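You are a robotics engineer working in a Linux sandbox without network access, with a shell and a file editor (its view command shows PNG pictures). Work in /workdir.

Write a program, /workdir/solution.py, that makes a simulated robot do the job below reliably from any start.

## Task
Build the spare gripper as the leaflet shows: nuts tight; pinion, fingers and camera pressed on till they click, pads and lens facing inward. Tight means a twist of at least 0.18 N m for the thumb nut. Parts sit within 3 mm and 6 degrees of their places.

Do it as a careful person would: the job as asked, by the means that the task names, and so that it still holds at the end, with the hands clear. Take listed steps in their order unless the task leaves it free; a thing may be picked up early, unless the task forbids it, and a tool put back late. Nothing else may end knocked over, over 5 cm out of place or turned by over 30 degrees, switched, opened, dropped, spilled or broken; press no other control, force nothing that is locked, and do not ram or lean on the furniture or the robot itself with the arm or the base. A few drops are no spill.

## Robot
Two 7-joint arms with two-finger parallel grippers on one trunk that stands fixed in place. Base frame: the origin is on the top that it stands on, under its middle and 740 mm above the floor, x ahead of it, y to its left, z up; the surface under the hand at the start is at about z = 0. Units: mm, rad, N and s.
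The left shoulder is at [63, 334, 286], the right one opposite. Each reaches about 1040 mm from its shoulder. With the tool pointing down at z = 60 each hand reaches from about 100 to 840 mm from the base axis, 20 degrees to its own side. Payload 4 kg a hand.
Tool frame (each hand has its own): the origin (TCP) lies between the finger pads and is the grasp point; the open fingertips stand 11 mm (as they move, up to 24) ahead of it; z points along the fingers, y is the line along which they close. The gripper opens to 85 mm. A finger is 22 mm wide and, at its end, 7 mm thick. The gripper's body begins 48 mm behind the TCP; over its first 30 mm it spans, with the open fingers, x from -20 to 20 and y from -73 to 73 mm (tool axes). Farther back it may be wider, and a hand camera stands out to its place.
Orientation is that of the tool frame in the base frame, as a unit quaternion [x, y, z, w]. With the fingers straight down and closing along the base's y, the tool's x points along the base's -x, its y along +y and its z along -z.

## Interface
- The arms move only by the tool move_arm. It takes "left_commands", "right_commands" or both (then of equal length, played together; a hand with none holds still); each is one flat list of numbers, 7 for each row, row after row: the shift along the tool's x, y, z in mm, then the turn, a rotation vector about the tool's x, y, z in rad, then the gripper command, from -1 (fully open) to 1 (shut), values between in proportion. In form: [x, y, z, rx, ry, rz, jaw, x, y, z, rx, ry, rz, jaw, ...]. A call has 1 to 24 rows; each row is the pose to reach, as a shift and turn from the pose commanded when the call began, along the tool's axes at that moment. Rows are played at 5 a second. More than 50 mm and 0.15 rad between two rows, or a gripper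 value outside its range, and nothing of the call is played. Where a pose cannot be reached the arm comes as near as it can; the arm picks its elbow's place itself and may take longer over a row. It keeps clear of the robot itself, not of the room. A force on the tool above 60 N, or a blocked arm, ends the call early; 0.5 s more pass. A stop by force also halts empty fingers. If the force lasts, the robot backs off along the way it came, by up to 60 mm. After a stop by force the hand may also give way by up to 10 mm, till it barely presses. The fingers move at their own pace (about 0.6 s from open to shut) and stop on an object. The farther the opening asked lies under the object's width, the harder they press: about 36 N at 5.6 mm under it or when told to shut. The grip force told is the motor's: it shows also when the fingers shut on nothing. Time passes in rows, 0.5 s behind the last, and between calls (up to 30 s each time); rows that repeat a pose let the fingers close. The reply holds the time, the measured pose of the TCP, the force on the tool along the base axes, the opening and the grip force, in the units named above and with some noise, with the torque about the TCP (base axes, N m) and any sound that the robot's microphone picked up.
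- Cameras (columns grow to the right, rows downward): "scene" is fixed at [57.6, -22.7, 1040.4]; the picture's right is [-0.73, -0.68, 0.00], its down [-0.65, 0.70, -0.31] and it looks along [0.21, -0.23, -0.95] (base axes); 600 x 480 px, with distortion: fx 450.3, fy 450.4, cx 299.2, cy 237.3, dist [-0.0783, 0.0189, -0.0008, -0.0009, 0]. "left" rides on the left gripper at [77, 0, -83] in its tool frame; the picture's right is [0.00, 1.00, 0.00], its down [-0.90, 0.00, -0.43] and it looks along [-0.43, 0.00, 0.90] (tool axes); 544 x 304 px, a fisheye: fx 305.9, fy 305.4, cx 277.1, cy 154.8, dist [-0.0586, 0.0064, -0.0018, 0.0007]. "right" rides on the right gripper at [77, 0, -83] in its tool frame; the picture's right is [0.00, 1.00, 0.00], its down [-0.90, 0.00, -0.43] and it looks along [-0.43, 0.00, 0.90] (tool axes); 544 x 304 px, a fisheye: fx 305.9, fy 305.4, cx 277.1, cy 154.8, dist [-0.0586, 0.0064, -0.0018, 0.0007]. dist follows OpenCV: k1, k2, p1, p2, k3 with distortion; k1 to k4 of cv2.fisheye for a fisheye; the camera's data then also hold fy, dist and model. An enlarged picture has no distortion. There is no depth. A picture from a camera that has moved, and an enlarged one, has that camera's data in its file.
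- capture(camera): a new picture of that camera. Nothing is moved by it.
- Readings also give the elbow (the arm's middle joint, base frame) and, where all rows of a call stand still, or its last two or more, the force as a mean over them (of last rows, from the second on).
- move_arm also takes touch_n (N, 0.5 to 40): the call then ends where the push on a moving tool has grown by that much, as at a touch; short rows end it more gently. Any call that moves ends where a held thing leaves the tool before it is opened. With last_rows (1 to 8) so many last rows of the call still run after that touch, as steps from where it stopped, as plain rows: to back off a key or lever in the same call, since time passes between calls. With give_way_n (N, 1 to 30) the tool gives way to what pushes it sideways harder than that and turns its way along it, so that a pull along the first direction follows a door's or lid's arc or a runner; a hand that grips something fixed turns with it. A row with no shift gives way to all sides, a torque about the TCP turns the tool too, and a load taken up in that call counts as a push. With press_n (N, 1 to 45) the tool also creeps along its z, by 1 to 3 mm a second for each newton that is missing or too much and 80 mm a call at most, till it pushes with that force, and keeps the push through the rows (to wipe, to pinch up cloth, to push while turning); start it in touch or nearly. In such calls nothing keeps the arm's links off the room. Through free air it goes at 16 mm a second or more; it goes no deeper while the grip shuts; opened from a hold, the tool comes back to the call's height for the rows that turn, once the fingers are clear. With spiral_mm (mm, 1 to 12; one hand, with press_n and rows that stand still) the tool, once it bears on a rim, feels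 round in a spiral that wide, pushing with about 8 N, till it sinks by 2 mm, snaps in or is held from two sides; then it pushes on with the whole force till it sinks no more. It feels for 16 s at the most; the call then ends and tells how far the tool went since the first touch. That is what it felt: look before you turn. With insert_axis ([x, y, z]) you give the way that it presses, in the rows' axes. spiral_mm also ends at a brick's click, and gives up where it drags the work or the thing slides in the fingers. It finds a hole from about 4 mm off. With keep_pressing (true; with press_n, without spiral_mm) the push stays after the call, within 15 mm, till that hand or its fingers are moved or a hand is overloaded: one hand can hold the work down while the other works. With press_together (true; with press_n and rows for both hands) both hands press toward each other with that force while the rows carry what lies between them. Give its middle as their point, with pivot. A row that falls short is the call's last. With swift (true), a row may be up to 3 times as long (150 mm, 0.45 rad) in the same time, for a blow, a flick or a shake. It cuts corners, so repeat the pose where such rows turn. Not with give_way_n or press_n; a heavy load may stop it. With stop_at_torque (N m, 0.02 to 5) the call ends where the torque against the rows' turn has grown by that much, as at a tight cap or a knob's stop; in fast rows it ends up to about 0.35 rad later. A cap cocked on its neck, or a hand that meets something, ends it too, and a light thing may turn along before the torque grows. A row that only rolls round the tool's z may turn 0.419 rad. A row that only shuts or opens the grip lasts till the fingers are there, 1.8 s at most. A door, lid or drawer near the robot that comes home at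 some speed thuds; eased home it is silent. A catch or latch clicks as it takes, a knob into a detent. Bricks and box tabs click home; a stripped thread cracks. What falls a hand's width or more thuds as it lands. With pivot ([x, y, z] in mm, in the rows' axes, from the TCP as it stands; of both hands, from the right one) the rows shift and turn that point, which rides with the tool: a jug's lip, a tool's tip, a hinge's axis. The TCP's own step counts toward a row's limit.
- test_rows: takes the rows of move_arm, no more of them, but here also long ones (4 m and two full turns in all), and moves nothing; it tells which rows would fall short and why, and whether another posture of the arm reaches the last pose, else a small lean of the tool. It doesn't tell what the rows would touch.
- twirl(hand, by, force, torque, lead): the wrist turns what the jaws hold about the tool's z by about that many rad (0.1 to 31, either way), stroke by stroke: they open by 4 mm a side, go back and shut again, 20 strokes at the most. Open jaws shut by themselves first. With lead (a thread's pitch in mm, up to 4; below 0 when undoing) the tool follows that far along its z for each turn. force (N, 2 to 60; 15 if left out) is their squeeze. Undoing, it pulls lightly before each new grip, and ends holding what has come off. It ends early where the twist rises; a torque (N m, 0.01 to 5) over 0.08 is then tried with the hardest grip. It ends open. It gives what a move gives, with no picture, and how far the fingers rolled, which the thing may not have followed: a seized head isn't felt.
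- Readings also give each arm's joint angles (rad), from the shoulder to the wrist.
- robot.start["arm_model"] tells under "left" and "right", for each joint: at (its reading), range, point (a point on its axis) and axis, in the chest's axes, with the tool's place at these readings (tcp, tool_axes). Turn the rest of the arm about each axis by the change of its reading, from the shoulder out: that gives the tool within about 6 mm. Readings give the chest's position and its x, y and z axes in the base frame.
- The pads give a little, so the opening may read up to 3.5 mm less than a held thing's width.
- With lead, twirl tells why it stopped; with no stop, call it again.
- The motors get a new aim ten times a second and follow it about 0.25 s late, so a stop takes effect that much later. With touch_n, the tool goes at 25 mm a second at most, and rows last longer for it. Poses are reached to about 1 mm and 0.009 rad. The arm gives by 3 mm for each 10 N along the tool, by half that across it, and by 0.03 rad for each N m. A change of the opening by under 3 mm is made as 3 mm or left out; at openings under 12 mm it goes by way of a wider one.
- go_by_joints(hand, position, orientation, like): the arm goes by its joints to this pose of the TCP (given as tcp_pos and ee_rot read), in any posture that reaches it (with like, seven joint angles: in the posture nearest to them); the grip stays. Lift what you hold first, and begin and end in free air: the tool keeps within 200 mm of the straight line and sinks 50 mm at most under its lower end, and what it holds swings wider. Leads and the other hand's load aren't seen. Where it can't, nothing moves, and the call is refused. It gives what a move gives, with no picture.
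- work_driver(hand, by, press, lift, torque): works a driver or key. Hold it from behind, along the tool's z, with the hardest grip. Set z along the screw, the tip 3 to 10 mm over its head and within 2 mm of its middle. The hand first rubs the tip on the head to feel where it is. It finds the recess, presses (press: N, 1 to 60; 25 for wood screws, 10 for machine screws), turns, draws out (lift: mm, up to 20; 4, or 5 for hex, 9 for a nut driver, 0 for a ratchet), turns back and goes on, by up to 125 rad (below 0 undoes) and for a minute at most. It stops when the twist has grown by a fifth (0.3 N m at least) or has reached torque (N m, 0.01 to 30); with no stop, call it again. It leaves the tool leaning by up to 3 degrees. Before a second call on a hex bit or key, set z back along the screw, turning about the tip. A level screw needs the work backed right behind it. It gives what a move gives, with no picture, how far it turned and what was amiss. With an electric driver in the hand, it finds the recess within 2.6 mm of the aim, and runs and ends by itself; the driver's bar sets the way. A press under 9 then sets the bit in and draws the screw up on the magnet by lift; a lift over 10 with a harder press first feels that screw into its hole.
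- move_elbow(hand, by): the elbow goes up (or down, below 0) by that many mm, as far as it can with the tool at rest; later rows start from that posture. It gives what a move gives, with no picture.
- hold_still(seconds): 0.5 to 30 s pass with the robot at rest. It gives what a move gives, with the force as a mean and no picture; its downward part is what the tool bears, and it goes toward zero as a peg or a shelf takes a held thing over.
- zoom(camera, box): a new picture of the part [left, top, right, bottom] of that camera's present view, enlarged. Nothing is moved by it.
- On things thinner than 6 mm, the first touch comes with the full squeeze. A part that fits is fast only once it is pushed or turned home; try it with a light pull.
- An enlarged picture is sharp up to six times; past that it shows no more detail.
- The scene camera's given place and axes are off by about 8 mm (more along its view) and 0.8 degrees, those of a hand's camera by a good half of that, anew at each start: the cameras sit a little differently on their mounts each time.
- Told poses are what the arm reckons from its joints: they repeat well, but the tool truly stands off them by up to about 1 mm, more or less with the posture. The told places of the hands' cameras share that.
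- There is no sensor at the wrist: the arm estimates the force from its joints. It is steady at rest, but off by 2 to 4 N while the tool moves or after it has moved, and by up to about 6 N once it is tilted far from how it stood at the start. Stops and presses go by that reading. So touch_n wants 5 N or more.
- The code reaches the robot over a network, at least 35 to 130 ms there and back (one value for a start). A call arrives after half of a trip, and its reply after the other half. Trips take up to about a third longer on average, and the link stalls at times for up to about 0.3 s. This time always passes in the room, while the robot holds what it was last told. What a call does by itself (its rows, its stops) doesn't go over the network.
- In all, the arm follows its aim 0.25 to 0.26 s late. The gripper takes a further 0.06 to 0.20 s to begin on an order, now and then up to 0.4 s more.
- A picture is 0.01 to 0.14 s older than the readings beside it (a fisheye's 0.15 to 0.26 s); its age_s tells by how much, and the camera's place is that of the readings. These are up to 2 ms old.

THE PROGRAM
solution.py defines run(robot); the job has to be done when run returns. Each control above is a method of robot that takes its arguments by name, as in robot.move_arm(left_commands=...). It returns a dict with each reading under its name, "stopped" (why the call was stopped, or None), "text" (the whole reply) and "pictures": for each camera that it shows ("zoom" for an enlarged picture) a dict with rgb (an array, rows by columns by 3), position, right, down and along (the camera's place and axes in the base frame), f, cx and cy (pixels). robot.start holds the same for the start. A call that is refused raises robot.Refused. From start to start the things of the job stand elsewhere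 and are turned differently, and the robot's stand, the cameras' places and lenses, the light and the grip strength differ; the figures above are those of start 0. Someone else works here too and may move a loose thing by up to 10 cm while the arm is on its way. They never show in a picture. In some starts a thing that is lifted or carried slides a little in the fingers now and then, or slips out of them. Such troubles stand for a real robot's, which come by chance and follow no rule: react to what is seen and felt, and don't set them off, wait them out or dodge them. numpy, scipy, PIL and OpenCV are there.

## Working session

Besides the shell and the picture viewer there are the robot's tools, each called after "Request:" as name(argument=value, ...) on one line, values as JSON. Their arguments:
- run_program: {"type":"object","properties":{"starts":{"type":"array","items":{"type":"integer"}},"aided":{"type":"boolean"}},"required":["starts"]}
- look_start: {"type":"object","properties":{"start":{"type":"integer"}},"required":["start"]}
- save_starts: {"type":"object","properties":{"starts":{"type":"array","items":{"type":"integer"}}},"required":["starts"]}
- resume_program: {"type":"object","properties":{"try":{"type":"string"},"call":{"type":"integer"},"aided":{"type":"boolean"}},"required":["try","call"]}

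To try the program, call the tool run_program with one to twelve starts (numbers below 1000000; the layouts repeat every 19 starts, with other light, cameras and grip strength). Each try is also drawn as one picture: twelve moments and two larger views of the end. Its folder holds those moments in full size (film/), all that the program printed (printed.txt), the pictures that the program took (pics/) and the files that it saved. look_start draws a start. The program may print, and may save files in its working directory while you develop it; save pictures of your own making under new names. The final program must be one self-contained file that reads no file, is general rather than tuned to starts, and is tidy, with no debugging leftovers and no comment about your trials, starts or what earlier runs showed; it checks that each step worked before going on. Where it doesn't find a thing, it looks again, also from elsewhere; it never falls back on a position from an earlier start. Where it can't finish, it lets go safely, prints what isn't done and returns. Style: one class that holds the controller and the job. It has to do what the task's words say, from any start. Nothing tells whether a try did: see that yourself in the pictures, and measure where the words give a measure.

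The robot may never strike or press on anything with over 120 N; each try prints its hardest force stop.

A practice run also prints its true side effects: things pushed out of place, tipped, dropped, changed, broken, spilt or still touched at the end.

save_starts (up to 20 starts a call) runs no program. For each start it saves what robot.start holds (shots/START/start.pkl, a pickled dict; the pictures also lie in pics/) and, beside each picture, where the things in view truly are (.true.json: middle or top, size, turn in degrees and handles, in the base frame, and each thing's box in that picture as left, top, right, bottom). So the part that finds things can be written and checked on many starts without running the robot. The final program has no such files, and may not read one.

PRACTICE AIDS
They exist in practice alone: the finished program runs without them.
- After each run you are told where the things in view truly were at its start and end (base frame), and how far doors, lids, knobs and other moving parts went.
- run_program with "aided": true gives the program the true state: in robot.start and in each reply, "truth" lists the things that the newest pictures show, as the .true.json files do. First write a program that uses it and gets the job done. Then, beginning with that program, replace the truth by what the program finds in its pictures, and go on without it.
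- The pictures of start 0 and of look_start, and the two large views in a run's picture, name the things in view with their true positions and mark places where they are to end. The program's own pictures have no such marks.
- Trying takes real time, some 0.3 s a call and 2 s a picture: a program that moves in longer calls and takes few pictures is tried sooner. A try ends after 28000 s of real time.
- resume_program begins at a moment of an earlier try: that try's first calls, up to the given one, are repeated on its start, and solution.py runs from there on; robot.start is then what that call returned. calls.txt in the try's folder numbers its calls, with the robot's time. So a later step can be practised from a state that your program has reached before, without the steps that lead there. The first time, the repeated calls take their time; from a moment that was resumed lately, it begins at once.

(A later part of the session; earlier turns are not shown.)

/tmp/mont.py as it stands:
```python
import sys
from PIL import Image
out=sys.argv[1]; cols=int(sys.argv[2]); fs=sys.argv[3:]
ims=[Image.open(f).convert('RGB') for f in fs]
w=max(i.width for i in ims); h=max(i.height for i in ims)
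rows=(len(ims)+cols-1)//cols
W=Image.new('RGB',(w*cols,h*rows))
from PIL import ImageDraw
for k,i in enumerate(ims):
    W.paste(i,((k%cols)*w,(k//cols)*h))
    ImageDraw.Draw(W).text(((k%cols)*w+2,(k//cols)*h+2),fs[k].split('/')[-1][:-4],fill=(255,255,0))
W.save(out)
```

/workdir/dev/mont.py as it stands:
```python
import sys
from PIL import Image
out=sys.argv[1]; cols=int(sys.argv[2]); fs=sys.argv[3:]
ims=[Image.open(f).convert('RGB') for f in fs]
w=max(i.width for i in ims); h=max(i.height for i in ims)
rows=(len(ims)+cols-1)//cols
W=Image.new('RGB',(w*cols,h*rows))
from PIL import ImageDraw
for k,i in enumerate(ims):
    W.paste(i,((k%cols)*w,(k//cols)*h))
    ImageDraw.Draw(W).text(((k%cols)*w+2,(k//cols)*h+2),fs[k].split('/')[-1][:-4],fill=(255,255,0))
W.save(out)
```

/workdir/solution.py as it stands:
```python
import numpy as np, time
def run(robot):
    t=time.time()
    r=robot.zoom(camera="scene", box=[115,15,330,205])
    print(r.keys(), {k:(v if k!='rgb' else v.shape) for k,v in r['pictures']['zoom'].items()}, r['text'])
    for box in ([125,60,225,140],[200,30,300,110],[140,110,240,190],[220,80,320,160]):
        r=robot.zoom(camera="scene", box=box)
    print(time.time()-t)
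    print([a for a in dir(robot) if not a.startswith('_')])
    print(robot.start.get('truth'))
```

View /tmp/a.png

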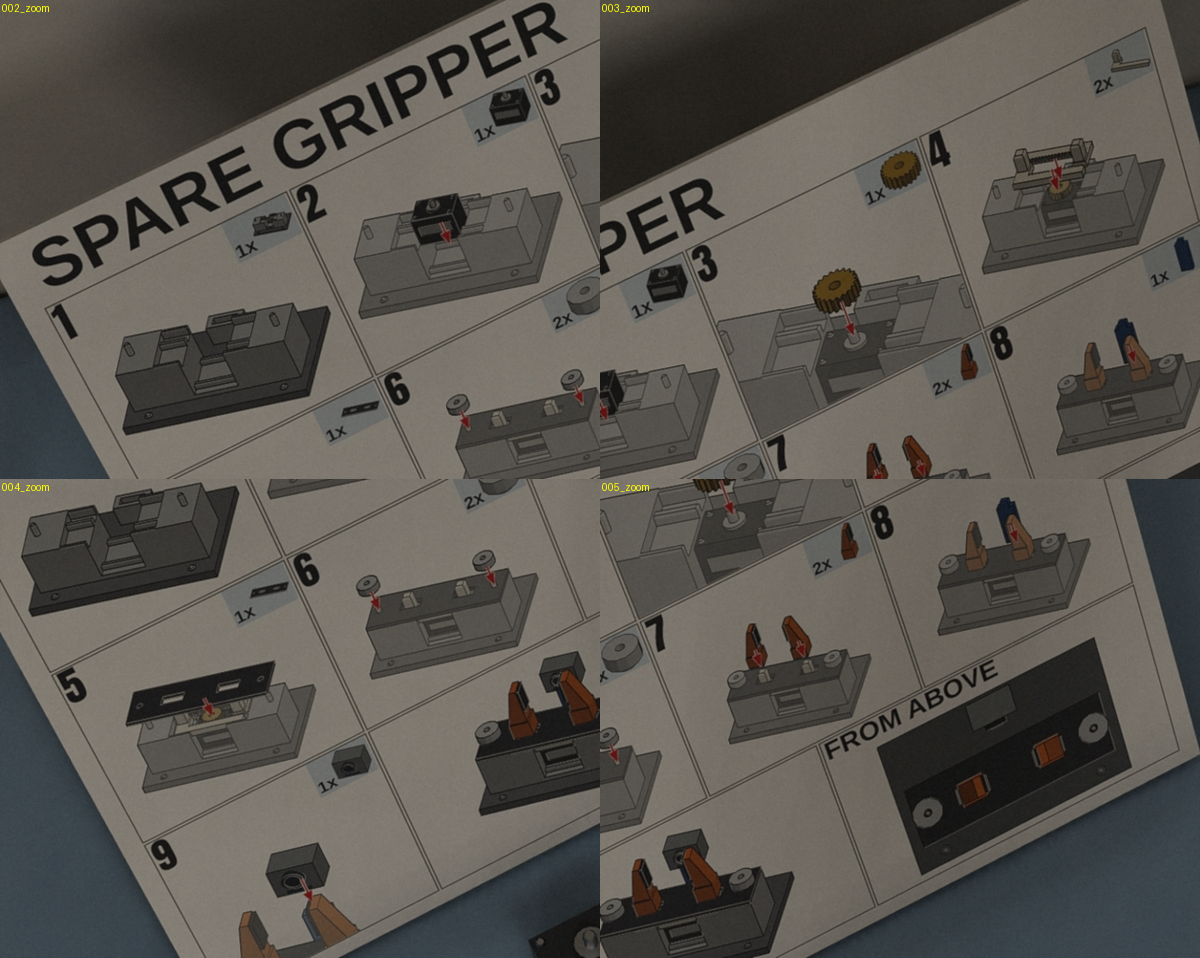

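```bash
cd /workdir; python3 -c "
import json,pickle
import numpy as np
ab={'brass pinion':'pin','camera bracket':'brk','gripper finger':'fin','gripper housing':'HOU','gripper leaflet':'leaf','servo motor':'mot','slotted cover':'cov','thumb nut':'nut','toothed rack':'rack','wrist camera':'cam','small peg board':'peg'}
for s in range(19):
    d={}
    for c in ['scene','left','right']:
        for t in json.load(open(f'shots/{s}/pics/000_{c}.true.json'))['things']:
            d[(t['name'],tuple(t['centre']))]=t
    st=pickle.load(open(f'shots/{s}/start.pkl','rb'))
    print('---',s,'L',st['left_tcp_pos'],'R',st['right_tcp_pos'],'cam',st['pictures']['scene']['position'], st['arm_model']['left']['point'][0],st['arm_model']['right']['point'][0],st['chest position'])
    print('; '.join(f\"{ab[k[0]]} {int(k[1][0])},{int(k[1][1])},{int(k[1][2])} y{int(d[k]['yaw'])} t{d[k]['tilt']}\" for k in sorted(d) if k[0] in ab))
"
```

```text
--- 0 L [458.1, -38.4, 370.9] R [347.3, -517.8, 368.2] cam [  57.6  -22.7 1040.4] [60.0, 330.0, -128.3] [60.0, -330.0, -128.3] [0.1, -0.0, 285.8]
pin 378,61,9 y134 t20; brk 257,-410,47 y-90 t0; fin 191,-482,13 y-150 t86; fin 265,-324,16 y143 t92; HOU 249,-170,47 y-90 t0; leaf 586,-92,133 y-97 t0; mot 138,-155,26 y-90 t16; cov 337,-360,21 y-90 t0; peg 262,191,79 y180 t90; nut 69,-137,8 y-160 t0; nut 101,81,8 y-44 t0; rack 387,-90,20 y56 t5; rack 440,-404,16 y-98 t0; cam 424,-261,15 y-161 t0
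--- 1 L [537.7, 76.5, 296.1] R [446.0, -436.0, 330.6] cam [  83.4  -52.  1059.9] [60.0, 330.0, -128.3] [60.0, -330.0, -128.3] [-0.0, -0.0, 285.7]
pin 363,92,11 y161 t0; brk 257,-310,47 y-90 t0; fin 127,-128,10 y131 t92; fin 470,-200,10 y-169 t92; HOU 249,-70,47 y-90 t0; leaf 650,-180,133 y-98 t0; mot 459,106,23 y30 t0; cov 337,-260,21 y-90 t0; peg 262,291,79 y180 t90; nut 275,229,8 y-124 t4; nut 418,213,8 y-100 t0; rack 153,181,22 y135 t0; rack 406,-91,20 y-168 t5; cam 261,-240,21 y-129 t0
--- 2 L [459.1, -25.9, 361.1] R [415.5, -469.6, 320.8] cam [  12.8  -62.2 1053.8] [60.0, 330.0, -128.3] [60.0, -330.0, -128.3] [-0.1, 0.1, 285.9]
pin 289,19,11 y-20 t0; brk 401,-250,47 y-45 t0; fin 322,-285,16 y-3 t92; fin 465,-85,10 y176 t92; HOU 226,-85,47 y-45 t0; leaf 474,189,133 y-49 t0; mot 100,-232,23 y147 t0; cov 422,-158,21 y-45 t0; nut 10,146,8 y-11 t0; nut 150,-182,8 y61 t0; rack 218,174,16 y-96 t0; rack 316,107,16 y91 t0; cam 506,-276,15 y175 t0
--- 3 L [459.1, -25.6, 371.3] R [208.0, -781.4, 302.4] cam [-148.  -193.4 1408.3] [60.0, 330.0, -128.3] [60.0, -330.0, -128.3] [0.2, -0.1, 285.9]
pin 332,-402,8 y150 t16; brk 207,-660,47 y-90 t0; fin 282,-732,10 y-133 t92; fin 306,-342,16 y-121 t92; leaf 564,-320,133 y-84 t0; mot 403,-278,23 y96 t0; cov 287,-610,21 y-90 t0; peg 212,-59,79 y180 t90; nut -29,-322,8 y-178 t0; nut 262,-240,14 y172 t0; rack -26,-158,16 y-25 t0; rack 360,-471,19 y-27 t5; cam 433,-608,15 y49 t0
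--- 4 L [447.5, 104.8, 270.5] R [381.6, -257.0, 347.7] cam [ 172.2  -57.1 1029.1] [60.0, 330.0, -128.3] [60.0, -330.0, -128.3] [0.0, 0.2, 285.8]
pin 305,211,11 y-178 t0; brk 257,-310,47 y-90 t0; fin 162,27,16 y137 t92; fin 359,-52,16 y-57 t92; HOU 249,-70,47 y-90 t0; leaf 669,-88,133 y-92 t0; mot 405,196,15 y104 t90; cov 326,-270,21 y-91 t0; peg 262,291,79 y180 t90; nut 143,223,8 y28 t4; nut 469,84,8 y-121 t0; rack 167,113,20 y28 t17; rack 457,-151,16 y137 t0; cam 99,-96,15 y-26 t0
--- 5 L [458.8, -40.1, 370.9] R [62.1, -676.3, 371.1] cam [-277.2  -95.3 1378.6] [60.0, 330.0, -128.3] [60.0, -330.0, -128.3] [0.0, -0.0, 285.7]
pin 59,-413,5 y-27 t0; brk 207,-710,47 y-90 t0; fin -4,-667,10 y-7 t92; fin 172,-303,16 y154 t92; HOU 199,-470,47 y-90 t0; mot 225,-158,29 y-106 t0; cov 267,-669,21 y-98 t0; peg 212,-109,79 y180 t90; nut 22,-503,8 y-150 t0; nut 378,-322,8 y-86 t0; rack 359,-470,17 y-45 t14; rack 381,-181,16 y-80 t0; cam 376,-590,15 y-91 t0
--- 6 L [459.1, -28.2, 371.1] R [399.6, -545.0, 371.2] cam [ 170.8 -296.  1106.2] [60.0, 330.0, -128.3] [60.0, -330.0, -128.3] [0.2, 0.1, 285.8]
pin 102,136,11 y-158 t0; brk 401,-250,47 y-45 t0; fin 304,0,16 y68 t93; fin 379,-372,14 y6 t97; HOU 226,-85,47 y-45 t0; leaf 599,92,133 y-34 t0; mot 98,-124,27 y-4 t9; cov 423,-176,21 y-45 t0; nut 113,-3,14 y-54 t0; nut 252,126,8 y52 t0; rack 25,-214,16 y98 t0; rack 404,22,16 y-5 t0; cam 256,-294,15 y-159 t0
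--- 7 L [453.6, -76.0, 371.2] R [168.2, -662.7, 330.9] cam [-270.4 -496.9 1086.2] [60.0, 330.0, -128.3] [60.0, -330.0, -128.3] [0.1, -0.1, 285.7]
pin 378,-450,5 y-160 t0; brk 207,-660,47 y-90 t0; fin 3,-472,10 y2 t92; fin 370,-585,10 y126 t92; HOU 199,-420,47 y-90 t0; mot 317,-442,29 y40 t0; cov 284,-625,21 y-89 t0; peg 212,-59,79 y180 t90; nut 107,-229,14 y151 t0; nut 429,-118,8 y94 t0; rack 225,-258,22 y-118 t0; rack 364,-247,16 y148 t0; cam 195,-776,15 y-124 t0
--- 8 L [458.2, -39.3, 370.8] R [427.2, -454.7, 369.4] cam [-166.1 -122.5 1060.6] [60.0, 330.0, -128.3] [60.0, -330.0, -128.3] [0.1, 0.0, 285.8]
pin 175,223,10 y-5 t27; brk 257,-310,47 y-90 t0; fin 41,-109,10 y-24 t92; fin 67,-213,10 y167 t92; HOU 249,-70,47 y-90 t0; leaf 594,23,133 y-98 t0; mot 436,28,23 y92 t0; cov 324,-274,21 y-91 t0; nut 143,57,11 y125 t40; nut 412,-47,8 y-117 t0; rack 350,-46,22 y88 t0; rack 411,-234,16 y-66 t0; cam 121,-162,15 y-64 t0
--- 9 L [357.0, 118.7, 359.9] R [469.6, -273.1, 291.9] cam [-68.9 -11.5 964.5] [60.0, 330.0, -128.3] [60.0, -330.0, -128.3] [0.0, -0.1, 285.8]
pin -28,87,8 y-69 t15; brk 401,-250,47 y-45 t0; fin 339,47,10 y-113 t92; fin 545,-97,10 y50 t92; HOU 226,-85,47 y-45 t0; leaf 476,211,133 y-41 t0; mot 256,198,23 y-152 t0; cov 422,-158,21 y-45 t0; nut 91,-161,8 y-52 t0; nut 98,38,14 y46 t0; rack 155,206,19 y106 t13; rack 457,13,16 y-40 t0; cam 527,-279,15 y-48 t0
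--- 10 L [536.7, -86.2, 281.8] R [426.3, -561.4, 302.9] cam [   1.9 -270.4 1032.8] [60.0, 330.0, -128.3] [60.0, -330.0, -128.3] [0.1, -0.0, 285.9]
pin -66,-58,5 y69 t0; brk 401,-320,47 y-45 t0; fin 200,-263,16 y4 t94; fin 361,-367,16 y89 t92; HOU 226,-156,47 y-45 t0; leaf 445,88,133 y-42 t0; mot 256,54,23 y-147 t0; cov 434,-236,21 y-45 t0; nut -32,-197,8 y-104 t0; nut 62,-242,8 y-139 t0; rack 24,-101,21 y37 t7; rack 133,122,22 y51 t0; cam 309,-98,21 y-84 t0
--- 11 L [454.7, -67.5, 371.2] R [62.1, -676.3, 347.7] cam [-580.1  619.9  443.4] [60.0, 330.0, -128.3] [60.0, -330.0, -128.3] [-0.2, 0.1, 285.7]
pin 387,-425,5 y113 t0; brk 207,-760,47 y-90 t0; fin 31,-557,10 y-90 t92; fin 321,-551,15 y95 t98; HOU 199,-520,47 y-90 t0; mot 172,-207,27 y-147 t10; cov 287,-710,21 y-90 t0; peg 212,-159,79 y180 t90; nut -32,-459,8 y100 t0; nut 43,-435,8 y123 t0; rack 10,-216,16 y132 t0; rack 271,-222,20 y-173 t16; cam 334,-480,19 y130 t12
--- 12 L [459.3, -2.9, 370.9] R [401.6, -365.9, 315.5] cam [-632.8 -308.8  368.9] [60.0, 330.0, -128.3] [60.0, -330.0, -128.3] [0.1, -0.1, 285.8]
pin -51,-106,8 y35 t16; brk 510,-43,47 y0 t0; fin 325,-257,10 y-3 t92; fin 601,-103,10 y4 t92; HOU 270,-50,47 y0 t0; leaf 406,262,133 y-4 t0; mot 399,107,23 y-62 t0; cov 460,37,21 y0 t0; nut 20,-125,14 y27 t0; nut 23,186,8 y140 t0; rack 124,-3,22 y73 t0; rack 223,-283,16 y30 t0; cam 408,-249,15 y-168 t0
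--- 13 L [457.3, -44.5, 371.0] R [386.4, -566.4, 351.9] cam [-166.7 -177.1 1331.3] [60.0, 330.0, -128.3] [60.0, -330.0, -128.3] [-0.0, 0.2, 285.7]
pin 104,8,11 y81 t0; brk 401,-250,47 y-45 t0; fin 190,-281,10 y42 t92; fin 338,-197,16 y82 t92; HOU 226,-85,47 y-45 t0; leaf 527,116,133 y-52 t0; mot 145,149,29 y-123 t0; cov 422,-158,21 y-45 t0; nut -7,-178,8 y-104 t0; nut 67,47,14 y-15 t0; rack 53,-136,16 y-76 t0; rack 305,50,16 y-61 t0; cam 266,-339,15 y134 t0
--- 14 L [451.8, -86.0, 312.0] R [376.1, -496.8, 284.8] cam [ -62.4 -129.3 1077.1] [60.0, 330.0, -128.3] [60.0, -330.0, -128.3] [0.0, -0.1, 285.9]
pin 77,-70,5 y-143 t0; brk 257,-310,47 y-90 t0; fin 147,-149,15 y14 t89; fin 200,-392,10 y-164 t92; HOU 249,-70,47 y-90 t0; leaf 617,-129,133 y-90 t0; mot 466,-159,23 y-30 t0; cov 313,-260,21 y-90 t0; nut 57,123,8 y83 t0; nut 401,-43,8 y89 t0; rack 443,207,16 y-65 t0; rack 452,55,16 y-4 t0; cam 226,-250,21 y56 t0
--- 15 L [452.5, 84.1, 324.2] R [375.4, -264.8, 348.7] cam [-117.3 -164.3 1005.7] [60.0, 330.0, -128.3] [60.0, -330.0, -128.3] [-0.1, -0.2, 285.7]
pin 12,125,8 y-118 t16; brk 401,-250,47 y-45 t0; fin 196,71,16 y-168 t92; fin 272,81,13 y166 t97; HOU 226,-85,47 y-45 t0; leaf 544,127,133 y-37 t0; mot 70,196,29 y-50 t0; cov 417,-178,21 y-46 t0; nut 56,93,14 y142 t0; nut 120,56,14 y-141 t0; rack 160,-202,20 y74 t5; rack 168,185,20 y-128 t5; cam 494,-304,15 y-36 t0
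--- 16 L [458.4, -33.3, 371.7] R [354.9, -517.7, 338.5] cam [-136.5  -17.4 1050.9] [60.0, 330.0, -128.3] [60.0, -330.0, -128.3] [-0.0, -0.1, 285.8]
pin 472,49,5 y-170 t0; brk 257,-310,47 y-90 t0; fin 132,-129,14 y-63 t98; fin 211,-257,16 y70 t92; HOU 249,-70,47 y-90 t0; leaf 625,-18,133 y-89 t0; mot 440,-65,23 y64 t0; cov 337,-260,21 y-90 t0; nut 122,13,8 y-18 t0; nut 408,274,8 y-81 t0; rack 254,111,22 y64 t0; rack 438,151,16 y-132 t0; cam 173,-434,15 y-165 t0
--- 17 L [449.8, 93.7, 284.7] R [372.6, -269.0, 320.1] cam [ 139.9 -392.9  980.7] [60.0, 330.0, -128.3] [60.0, -330.0, -128.3] [-0.0, 0.1, 285.8]
pin -51,136,7 y-68 t14; brk 330,-250,47 y-45 t0; fin 203,2,16 y-152 t92; fin 422,-60,10 y-173 t92; HOU 155,-85,47 y-45 t0; leaf 519,134,133 y-41 t0; mot 254,83,23 y162 t0; cov 351,-176,21 y-49 t0; nut -125,-22,8 y145 t0; nut 88,79,14 y133 t0; rack 66,179,22 y13 t0; rack 154,119,19 y-12 t10; cam 198,-252,21 y-86 t0
--- 18 L [535.3, 93.6, 264.7] R [468.9, -452.4, 355.8] cam [ -93.8 -208.2 1048.6] [60.0, 330.0, -128.3] [60.0, -330.0, -128.3] [0.0, 0.0, 285.8]
pin 158,-159,10 y-121 t26; brk 401,-250,47 y-45 t0; fin 159,52,16 y-22 t92; fin 305,-1,16 y110 t95; HOU 226,-85,47 y-45 t0; leaf 428,273,133 y-53 t0; mot 62,-83,27 y169 t10; cov 422,-158,21 y-45 t0; nut 74,75,14 y-174 t0; nut 303,94,8 y-115 t0; rack 110,167,22 y145 t0; rack 251,167,16 y-9 t0; cam 183,-302,15 y152 t0
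```

```bash
cd /workdir; python3 dev/mont.py /tmp/a.png 3 shots/{7,9,11,12,15,17}/pics/000_scene.png
```

```text
(no output)
```

View /tmp/a.png

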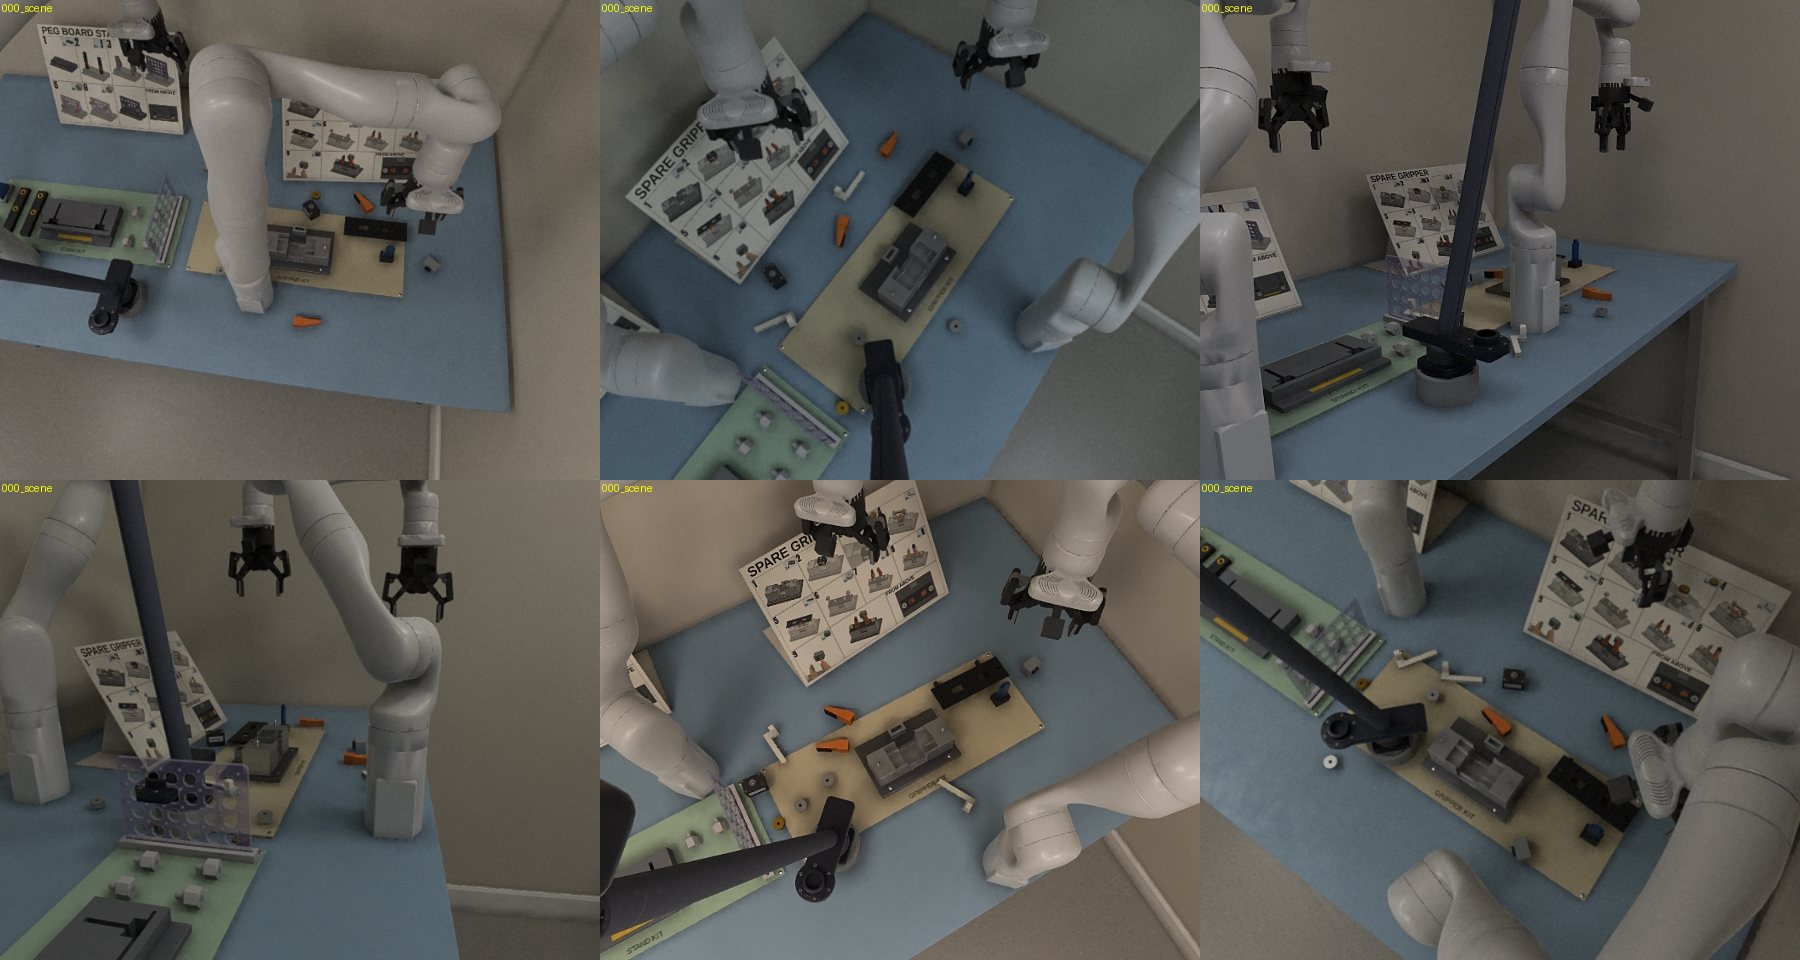

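```bash
cd /workdir; cat > dev/base0.py <<'EOF'
import numpy as np, time, json
from scipy.spatial.transform import Rotation as Rot
np.set_printoptions(precision=2, suppress=True, linewidth=200)
CAM_P=np.array([77.,0,-83]); 
_a=np.arctan2(0.43,0.903)
CAM_R=np.array([[0,1,0],[-np.cos(_a),0,-np.sin(_a)],[-np.sin(_a),0,np.cos(_a)]]).T
def Rz(d): return Rot.from_euler('z',d,degrees=True).as_matrix()
def Ry(d): return Rot.from_euler('y',d,degrees=True).as_matrix()
def Rx(d): return Rot.from_euler('x',d,degrees=True).as_matrix()
DOWN=np.diag([-1.,1,-1])
class D:
    def __init__(s,robot):
        s.r=robot; s.last=dict(robot.start); s.jaw={'left':-1,'right':-1}
    def upd(s,r):
        s.last.update(r); return r
    def pose(s,h):
        return np.array(s.last[h+'_tcp_pos']), Rot.from_quat(s.last[h+'_ee_rot']).as_matrix()
    def rows(s,h,p,R,step=45,ang=0.14):
        p0,R0=s.pose(h)
        d=R0.T@(np.array(p)-p0); w=Rot.from_matrix(R0.T@R).as_rotvec()
        n=int(max(1,np.ceil(np.linalg.norm(d)/step),np.ceil(np.linalg.norm(w)/ang)))
        return [list(d*k/n)+list(w*k/n)+[s.jaw[h]] for k in range(1,n+1)]
    def move(s,h,p,R=None,step=45,**kw):
        if R is None: R=s.pose(h)[1]
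        while True:
            rows=s.rows(h,p,R,step)
            t=time.time()
            r=s.upd(s.r.move_arm(**{h+'_commands':[float(x) for row in rows[:24] for x in row]},**kw))
            print('move',h,np.array(p),'->',r[h+'_tcp_pos'],r['stopped'],'F',r[h+'_force'],'w',r[h+'_width'],round(time.time()-t,2),list(r.get('pictures',{})))
            if len(rows)<=24 or r['stopped']: return r
    def grip(s,h,w):
        s.jaw[h]=float(np.clip(1-2*w/85,-1,1))
        r=s.upd(s.r.move_arm(**{h+'_commands':[0,0,0,0,0,0,s.jaw[h]]}))
        print('grip',w,r[h+'_width'],r[h+'_gripper_force']); return r
    def goto(s,h,p,R,**kw):
        t=time.time()
        try:
            r=s.upd(s.r.go_by_joints(hand=h,position=[float(x) for x in p],orientation=[float(x) for x in Rot.from_matrix(R).as_quat()],**kw))
            print('goto',h,np.array(p),'->',r[h+'_tcp_pos'],r['stopped'],r[h+'_joint angles'],round(time.time()-t,2))
            return r
        except s.r.Refused as e: print('refused',e)
    def viewpose(s,target,dist,az,el,off=0):
        """camera looks at target from azimuth az (heading of the view), elevation el (90=straight down)"""
        a=Rz(az)@np.array([np.cos(np.radians(el)),0,-np.sin(np.radians(el))])
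        right=Rz(az)@np.array([0,1.,0]); down=np.cross(a,right)
        Rc=np.stack([right,down,a],1)
        R=Rc@Rx(off)@CAM_R.T
        return np.array(target)-a*dist-R@CAM_P, R
    def zoom(s,h,box):
        return s.r.zoom(camera=h,box=[int(b) for b in box])
    def zoomc(s,h,u,v,w):
        return s.zoom(h,[u-w/2,v-w*0.28,u+w/2,v+w*0.28])
EOF
cat > dev/e1.py <<'EOF'
def run(robot):
    d=D(robot)
    r=d.move('left',[300,150,350],DOWN)
    print(r['text']); print(r.keys())
    r=d.move('right',[300,-150,300],DOWN)
    H=np.array([249,-70,60.])
    p,R=d.viewpose(H,230,0,90)
    r=d.move('right',p,R)
    print(r['text'])
    t=time.time(); r=robot.capture(camera='right'); print(time.time()-t, r['text'],r.keys())
    t=time.time(); r=d.zoom('right',[150,50,400,250]); print(time.time()-t, r['text'],{k:(v if k!='rgb' else v.shape) for k,v in r['pictures']['zoom'].items()})
    r=d.zoom('right',[150,100,280,200])
    r=d.zoom('right',[215,100,345,200])
    r=d.zoom('right',[280,100,410,200])
    r=d.zoom('right',[215,160,345,260])
    print(robot.test_rows(right_commands=[0,0,100,0,0,0,-1, 600,0,100,0,0,0,-1]))
EOF
cat dev/base0.py dev/e1.py > solution.py
```

```text
(no output)
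```

Request:
run_program(starts=[1])

```text
start 1: the program ran to its end; ended at 7 s after 10 calls; force stops 0; side effects: none; picture: runs/003_start1/film.png
truly, at the start (base frame, mm): servo motor middle [459.0, 106.0, 23.0], turned 30.0 degrees; toothed rack middle [406.0, -91.0, 20.0], turned -168.0 degrees; toothed rack middle [153.0, 181.0, 22.0], turned 135.0 degrees; slotted cover middle [337.0, -260.0, 21.0], turned -90.0 degrees; camera bracket middle [257.0, -310.0, 47.0], turned -90.0 degrees; thumb nut middle [418.0, 213.0, 8.0], turned -100.0 degrees; gripper finger middle [127.0, -128.0, 10.0], turned 131.0 degrees; thumb nut middle [275.0, 229.0, 8.0], turned -124.0 degrees; gripper finger middle [470.0, -200.0, 10.0], turned -169.0 degrees; brass pinion middle [363.0, 92.0, 11.0], turned 161.0 degrees; wrist camera middle [261.0, -240.0, 21.0], turned -129.0 degrees; gripper leaflet middle [650.0, -180.0, 133.0], turned -98.0 degrees; small peg board middle [262.0, 291.0, 79.0], turned 180.0 degrees; gripper housing middle [249.0, -70.0, 47.0], turned -90.0 degrees
truly, at the end (base frame, mm): servo motor middle [459.0, 106.0, 23.0], turned 30.0 degrees; toothed rack middle [406.0, -91.0, 20.0], turned -168.0 degrees; toothed rack middle [153.0, 181.0, 22.0], turned 135.0 degrees; slotted cover middle [337.0, -260.0, 21.0], turned -90.0 degrees; camera bracket middle [257.0, -310.0, 47.0], turned -90.0 degrees; thumb nut middle [418.0, 213.0, 8.0], turned -100.0 degrees; gripper finger middle [127.0, -128.0, 10.0], turned 131.0 degrees; thumb nut middle [275.0, 229.0, 8.0], turned -124.0 degrees; gripper finger middle [470.0, -200.0, 10.0], turned -169.0 degrees; brass pinion middle [363.0, 92.0, 11.0], turned 161.0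 degrees; wrist camera middle [261.0, -240.0, 21.0], turned -129.0 degrees; gripper housing middle [249.0, -70.0, 47.0], turned -90.0 degrees; small peg board middle [262.0, 291.0, 79.0], turned 180.0 degrees; hexagon plug middle [301.0, 338.0, 18.0], turned -90.0 degrees; gripper leaflet middle [650.0, -180.0, 133.0], turned -98.0 degrees; hexagon plug middle [211.0, 338.0, 18.0], turned -90.0 degrees
.0, 0.0]
right_force: [0.7, -0.1, -0.7]
right_wrist_torque: [0.02, 0.12, -0.01]
right_width: 85.3
right_gripper_force: 0.2
right_joint angles: [0.56, 0.339, 1.161, 1.562, -0.312, 1.447, -2.524]
right_elbow: [188.2, -261.1, 680.9]
left joints allow a turn about the tool's z of: [0.524, -5.585]
chest position: [-0.0, -0.0, 285.7]
chest axes: [[1.0, 0.0001, 0.0], [-0.0001, 1.0, 0.0], [0.0, 0.0, 1.0]]
dict_keys(['stopped', 'text', 'time', 'left_tcp_pos', 'left_ee_rot', 'left_force', 'left_wrist_torque', 'left_width', 'left_gripper_force', 'left_joint angles', 'left_elbow', 'right_tcp_pos', 'right_ee_rot', 'right_force', 'right_wrist_torque', 'right_width', 'right_gripper_force', 'right_joint angles', 'right_elbow', "left joints allow a turn about the tool's z of", 'chest position', 'chest axes', 'pictures'])
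move right [ 300 -150  300] -> [300.1, -149.5, 299.5] None F [0.1, -1.3, -0.3] w 85.3 1.61 []
move right [282.84 -70.   181.96] -> [282.2, -70.7, 182.3] None F [-0.2, -0.3, 0.4] w 85.3 0.92 []
time: 6.5
left_tcp_pos: [299.7, 149.7, 350.0]
left_ee_rot: [0.0, 1.0, 0.0, 0.0]
left_force: [-2.1, 0.8, 0.0]
left_wrist_torque: [-0.01, -0.42, 0.04]
left_width: 85.3
left_gripper_force: 0.0
left_joint angles: [0.07, -0.014, -0.557, 1.731, -0.007, 1.421, 2.515]
left_elbow: [50.9, 336.9, 707.0]
right_tcp_pos: [282.2, -70.7, 182.3]
right_ee_rot: [0.002, 0.975, -0.002, -0.223]
right_force: [-0.2, -0.3, 0.4]
right_wrist_torque: [0.06, -0.19, 0.04]
right_width: 85.3
right_gripper_force: 0.1
right_joint angles: [1.428, 0.944, 1.487, 1.791, -0.843, 1.81, -2.869]
right_elbow: [119.9, 10.0, 527.2]
right joints allow a turn about the tool's z of: [0.349, -6.283]
chest position: [-0.0, -0.0, 285.7]
chest axes: [[1.0, 0.0, 0.0], [0.0, 1.0, 0.0], [0.0, 0.0, 1.0]]
0.8911285400390625 taken dict_keys(['stopped', 'text', 'taken', 'pictures'])
0.8757843971252441 1.92 times; it has an f, cx and cy of its own {'position': array([249. , -70.5, 289.1]), 'right': array([ 0.,  1., -0.]), 'down': array([ 1., -0., -0.]), 'along': array([-0., -0., -1.]), 'f': 588.8, 'cx': 277.1, 'cy': 283.2, 'age_s': 0.244, 'rgb': (544, 544, 3)}
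{'stopped': None, 'text': "right hand would fall short: row 2 (row 2: the arm would meet the robot's body; short by 446.0 mm and 0.0 rad; another posture of the arm reaches the last pose)", 'right hand would fall short': "row 2 (row 2: the arm would meet the robot's body; short by 446.0 mm and 0.0 rad; another posture of the arm reaches the last pose)", 'pictures': {}}
```

```bash
cd /workdir; ls runs/003_start1/pics; python3 dev/mont.py /tmp/a.png 3 runs/003_start1/pics/00[1-9]*.png; cat runs/003_start1/calls.txt
```

```text
000_left.json
000_left.png
000_right.json
000_right.png
000_scene.json
000_scene.png
005_right.json
005_right.png
006_zoom.json
006_zoom.png
007_zoom.json
007_zoom.png
008_zoom.json
008_zoom.png
009_zoom.json
009_zoom.png
010_zoom.json
010_zoom.png
1 2.0 s move_arm
2 5.1 s move_arm
3 6.5 s move_arm
4 6.6 s capture
5 6.7 s zoom
6 6.8 s zoom
7 6.9 s zoom
8 7.0 s zoom
9 7.1 s zoom
10 7.2 s test_rows
```

View /tmp/a.png

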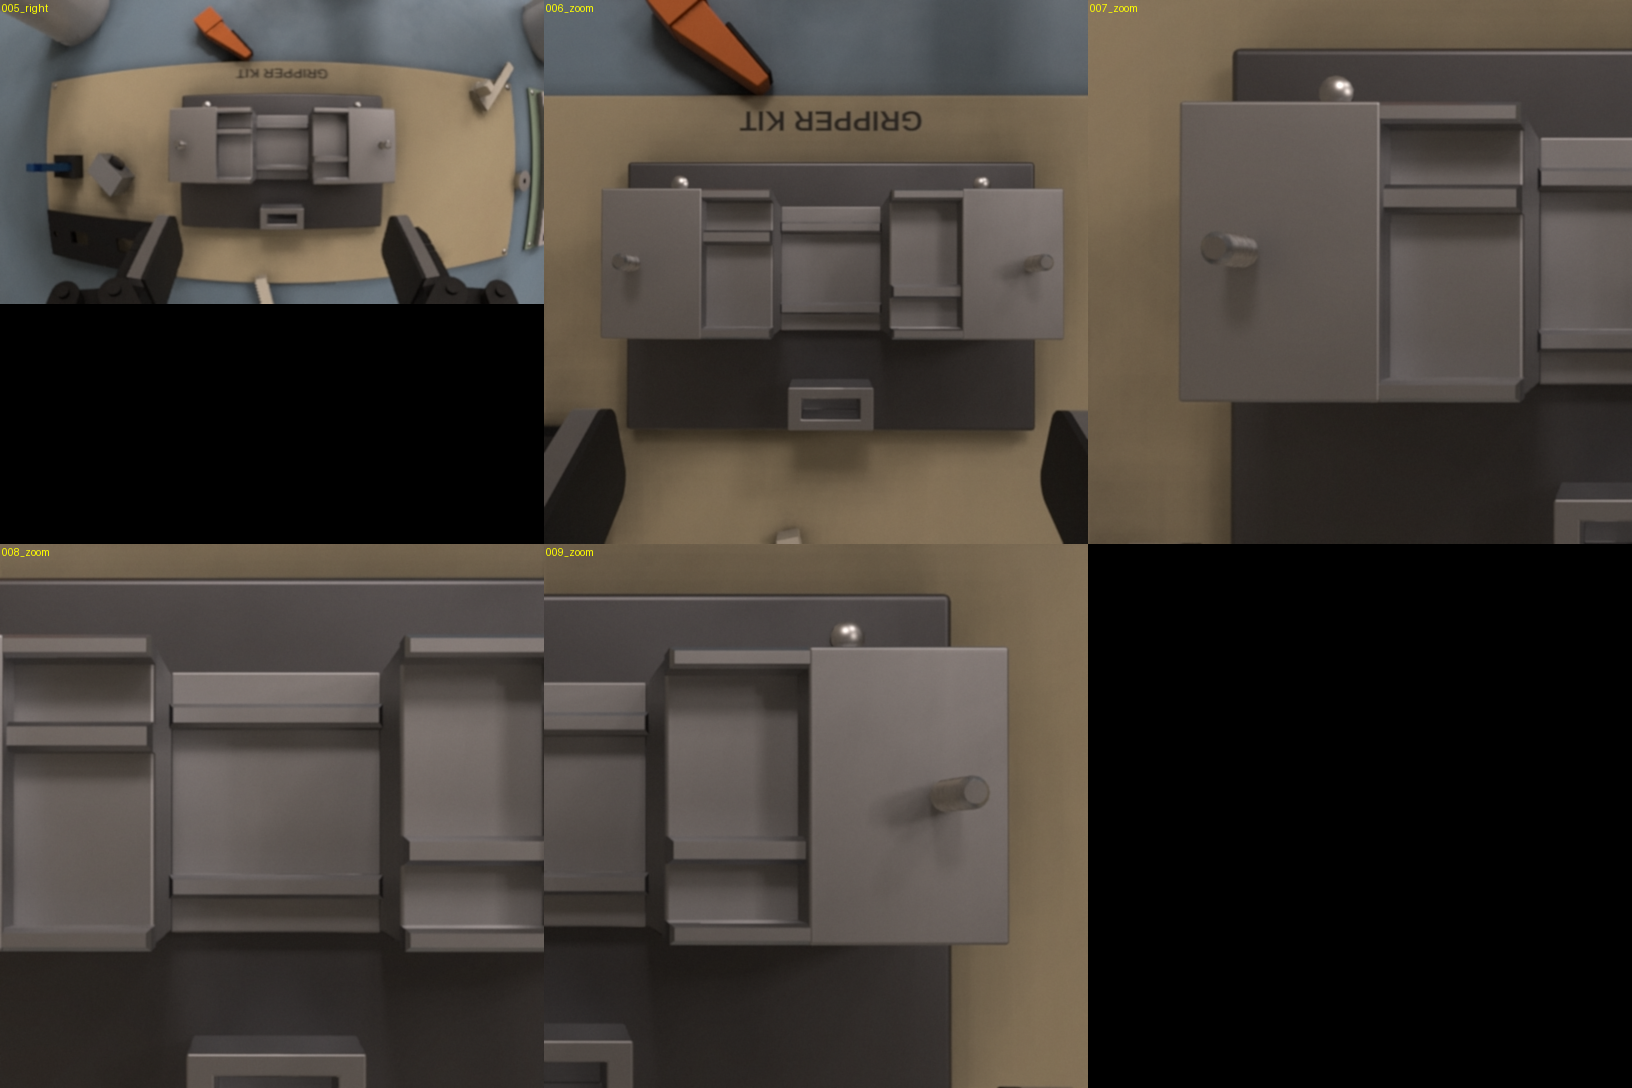

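```bash
cd /workdir; cat > dev/e2.py <<'EOF'
def proj(pic,P):
    Rc=np.stack([pic['right'],pic['down'],pic['along']],1)
    q=Rc.T@(np.array(P)-pic['position'])
    th=np.arctan2(np.hypot(q[0],q[1]),q[2]); k=pic['dist']
    r=th*(1+k[0]*th**2+k[1]*th**4+k[2]*th**6+k[3]*th**8)/max(1e-9,np.hypot(q[0],q[1]))
    return pic['cx']+pic['f']*r*q[0], pic['cy']+pic['fy']*r*q[1]
def run(robot):
    d=D(robot)
    r=d.move('left',[300,250,350],DOWN)
    r=d.move('right',[350,-170,330],DOWN)
    C=np.array([622,-176,133.])
    ex=Rz(-8)@np.array([0,-1.,0]); ez=Rz(-8)@np.array([np.cos(np.radians(63)),0,np.sin(np.radians(63))])
    for sx in (-105,105):
        p,R=d.viewpose(C+ex*sx,270,-8,35)
        d.move('right',p,R)
        pic=robot.capture(camera='right')['pictures']['right']
        for v in (75,-15,-100):
            for u in (-50,50):
                a,b=proj(pic,C+ex*(sx+u)+ez*v)
                d.zoom('right',[a-62,max(0,b-50),a+62,min(304,b+50)])
EOF
cat dev/base0.py dev/e2.py > solution.py
```

```text
(no output)
```

Request:
run_program(starts=[1], aided=true)

```text
start 1: the program ran to its end; ended at 10 s after 18 calls; force stops 0; side effects: none; picture: runs/004_start1/film.png
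truly, at the start (base frame, mm): servo motor middle [459.0, 106.0, 23.0], turned 30.0 degrees; toothed rack middle [406.0, -91.0, 20.0], turned -168.0 degrees; toothed rack middle [153.0, 181.0, 22.0], turned 135.0 degrees; slotted cover middle [337.0, -260.0, 21.0], turned -90.0 degrees; camera bracket middle [257.0, -310.0, 47.0], turned -90.0 degrees; thumb nut middle [418.0, 213.0, 8.0], turned -100.0 degrees; gripper finger middle [127.0, -128.0, 10.0], turned 131.0 degrees; thumb nut middle [275.0, 229.0, 8.0], turned -124.0 degrees; gripper finger middle [470.0, -200.0, 10.0], turned -169.0 degrees; brass pinion middle [363.0, 92.0, 11.0], turned 161.0 degrees; wrist camera middle [261.0, -240.0, 21.0], turned -129.0 degrees; gripper leaflet middle [650.0, -180.0, 133.0], turned -98.0 degrees; small peg board middle [262.0, 291.0, 79.0], turned 180.0 degrees; gripper housing middle [249.0, -70.0, 47.0], turned -90.0 degrees
truly, at the end (base frame, mm): servo motor middle [459.0, 106.0, 23.0], turned 30.0 degrees; toothed rack middle [406.0, -91.0, 20.0], turned -168.0 degrees; toothed rack middle [153.0, 181.0, 22.0], turned 135.0 degrees; slotted cover middle [337.0, -260.0, 21.0], turned -90.0 degrees; camera bracket middle [257.0, -310.0, 47.0], turned -90.0 degrees; thumb nut middle [418.0, 213.0, 8.0], turned -100.0 degrees; thumb nut middle [275.0, 229.0, 8.0], turned -124.0 degrees; gripper finger middle [470.0, -200.0, 10.0], turned -169.0 degrees; brass pinion middle [363.0, 92.0, 11.0], turned 161.0 degrees; wrist camera middle [261.0, -240.0, 21.0], turned -129.0 degrees; gripper leaflet middle [650.0, -180.0, 133.0], turned -98.0 degrees; small peg board middle [262.0, 291.0, 79.0], turned 180.0 degrees; hexagon plug middle [301.0, 338.0, 18.0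], turned -90.0 degrees; hexagon plug middle [211.0, 338.0, 18.0], turned -90.0 degrees; hexagon plug middle [301.0, 398.0, 18.0], turned -90.0 degrees; hexagon plug middle [211.0, 398.0, 18.0], turned -90.0 degrees
move left [300 250 350] -> [299.8, 249.6, 349.8] None F [-2.0, 0.1, 0.0] w 85.3 0.93 []
move right [ 350 -170  330] -> [349.6, -169.8, 330.0] None F [-0.4, -0.8, -0.4] w 85.3 1.04 []
move right [524.45 -56.26 253.61] -> [524.4, -56.8, 253.7] None F [0.5, -0.2, 1.0] w 85.3 0.76 []
move right [ 495.23 -264.22  253.61] -> [496.3, -262.5, 252.9] None F [0.0, 0.2, 1.4] w 85.3 1.0 []
```

```bash
cd /workdir; cat > dev/mont.py <<'EOF'
import sys, numpy as np
from PIL import Image, ImageDraw
a=sys.argv[1:]; rot=0; gam=1; sc=1
while a[0].startswith('-'):
    if a[0]=='-r': rot=180; a=a[1:]
    elif a[0]=='-g': gam=float(a[1]); a=a[2:]
    elif a[0]=='-s': sc=float(a[1]); a=a[2:]
out=a[0]; cols=int(a[1]); fs=a[2:]
ims=[Image.open(f).convert('RGB').rotate(rot) for f in fs]
if gam!=1: ims=[Image.fromarray((255*(np.asarray(i)/255.)**gam).astype('uint8')) for i in ims]
if sc!=1: ims=[i.resize((int(i.width*sc),int(i.height*sc)),Image.LANCZOS) for i in ims]
w=max(i.width for i in ims); h=max(i.height for i in ims)
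rows=(len(ims)+cols-1)//cols
W=Image.new('RGB',(w*cols,h*rows))
for k,i in enumerate(ims):
    W.paste(i,((k%cols)*w,(k//cols)*h))
    ImageDraw.Draw(W).text(((k%cols)*w+2,(k//cols)*h+2),fs[k].split('/')[-1][:-4],fill=(255,255,0))
W.save(out)
EOF
ls runs/004_start1/pics/*.png; python3 dev/mont.py -r -g 0.7 /tmp/a.png 4 runs/004_start1/pics/{006,007,014,015,008,009,016,017,010,011,018,019}_zoom.png
```

```text
runs/004_start1/pics/000_left.png
runs/004_start1/pics/000_right.png
runs/004_start1/pics/000_scene.png
runs/004_start1/pics/005_right.png
runs/004_start1/pics/006_zoom.png
runs/004_start1/pics/007_zoom.png
runs/004_start1/pics/008_zoom.png
runs/004_start1/pics/009_zoom.png
runs/004_start1/pics/010_zoom.png
runs/004_start1/pics/011_zoom.png
runs/004_start1/pics/013_right.png
runs/004_start1/pics/014_zoom.png
runs/004_start1/pics/015_zoom.png
runs/004_start1/pics/016_zoom.png
runs/004_start1/pics/017_zoom.png
runs/004_start1/pics/018_zoom.png
runs/004_start1/pics/019_zoom.png
```

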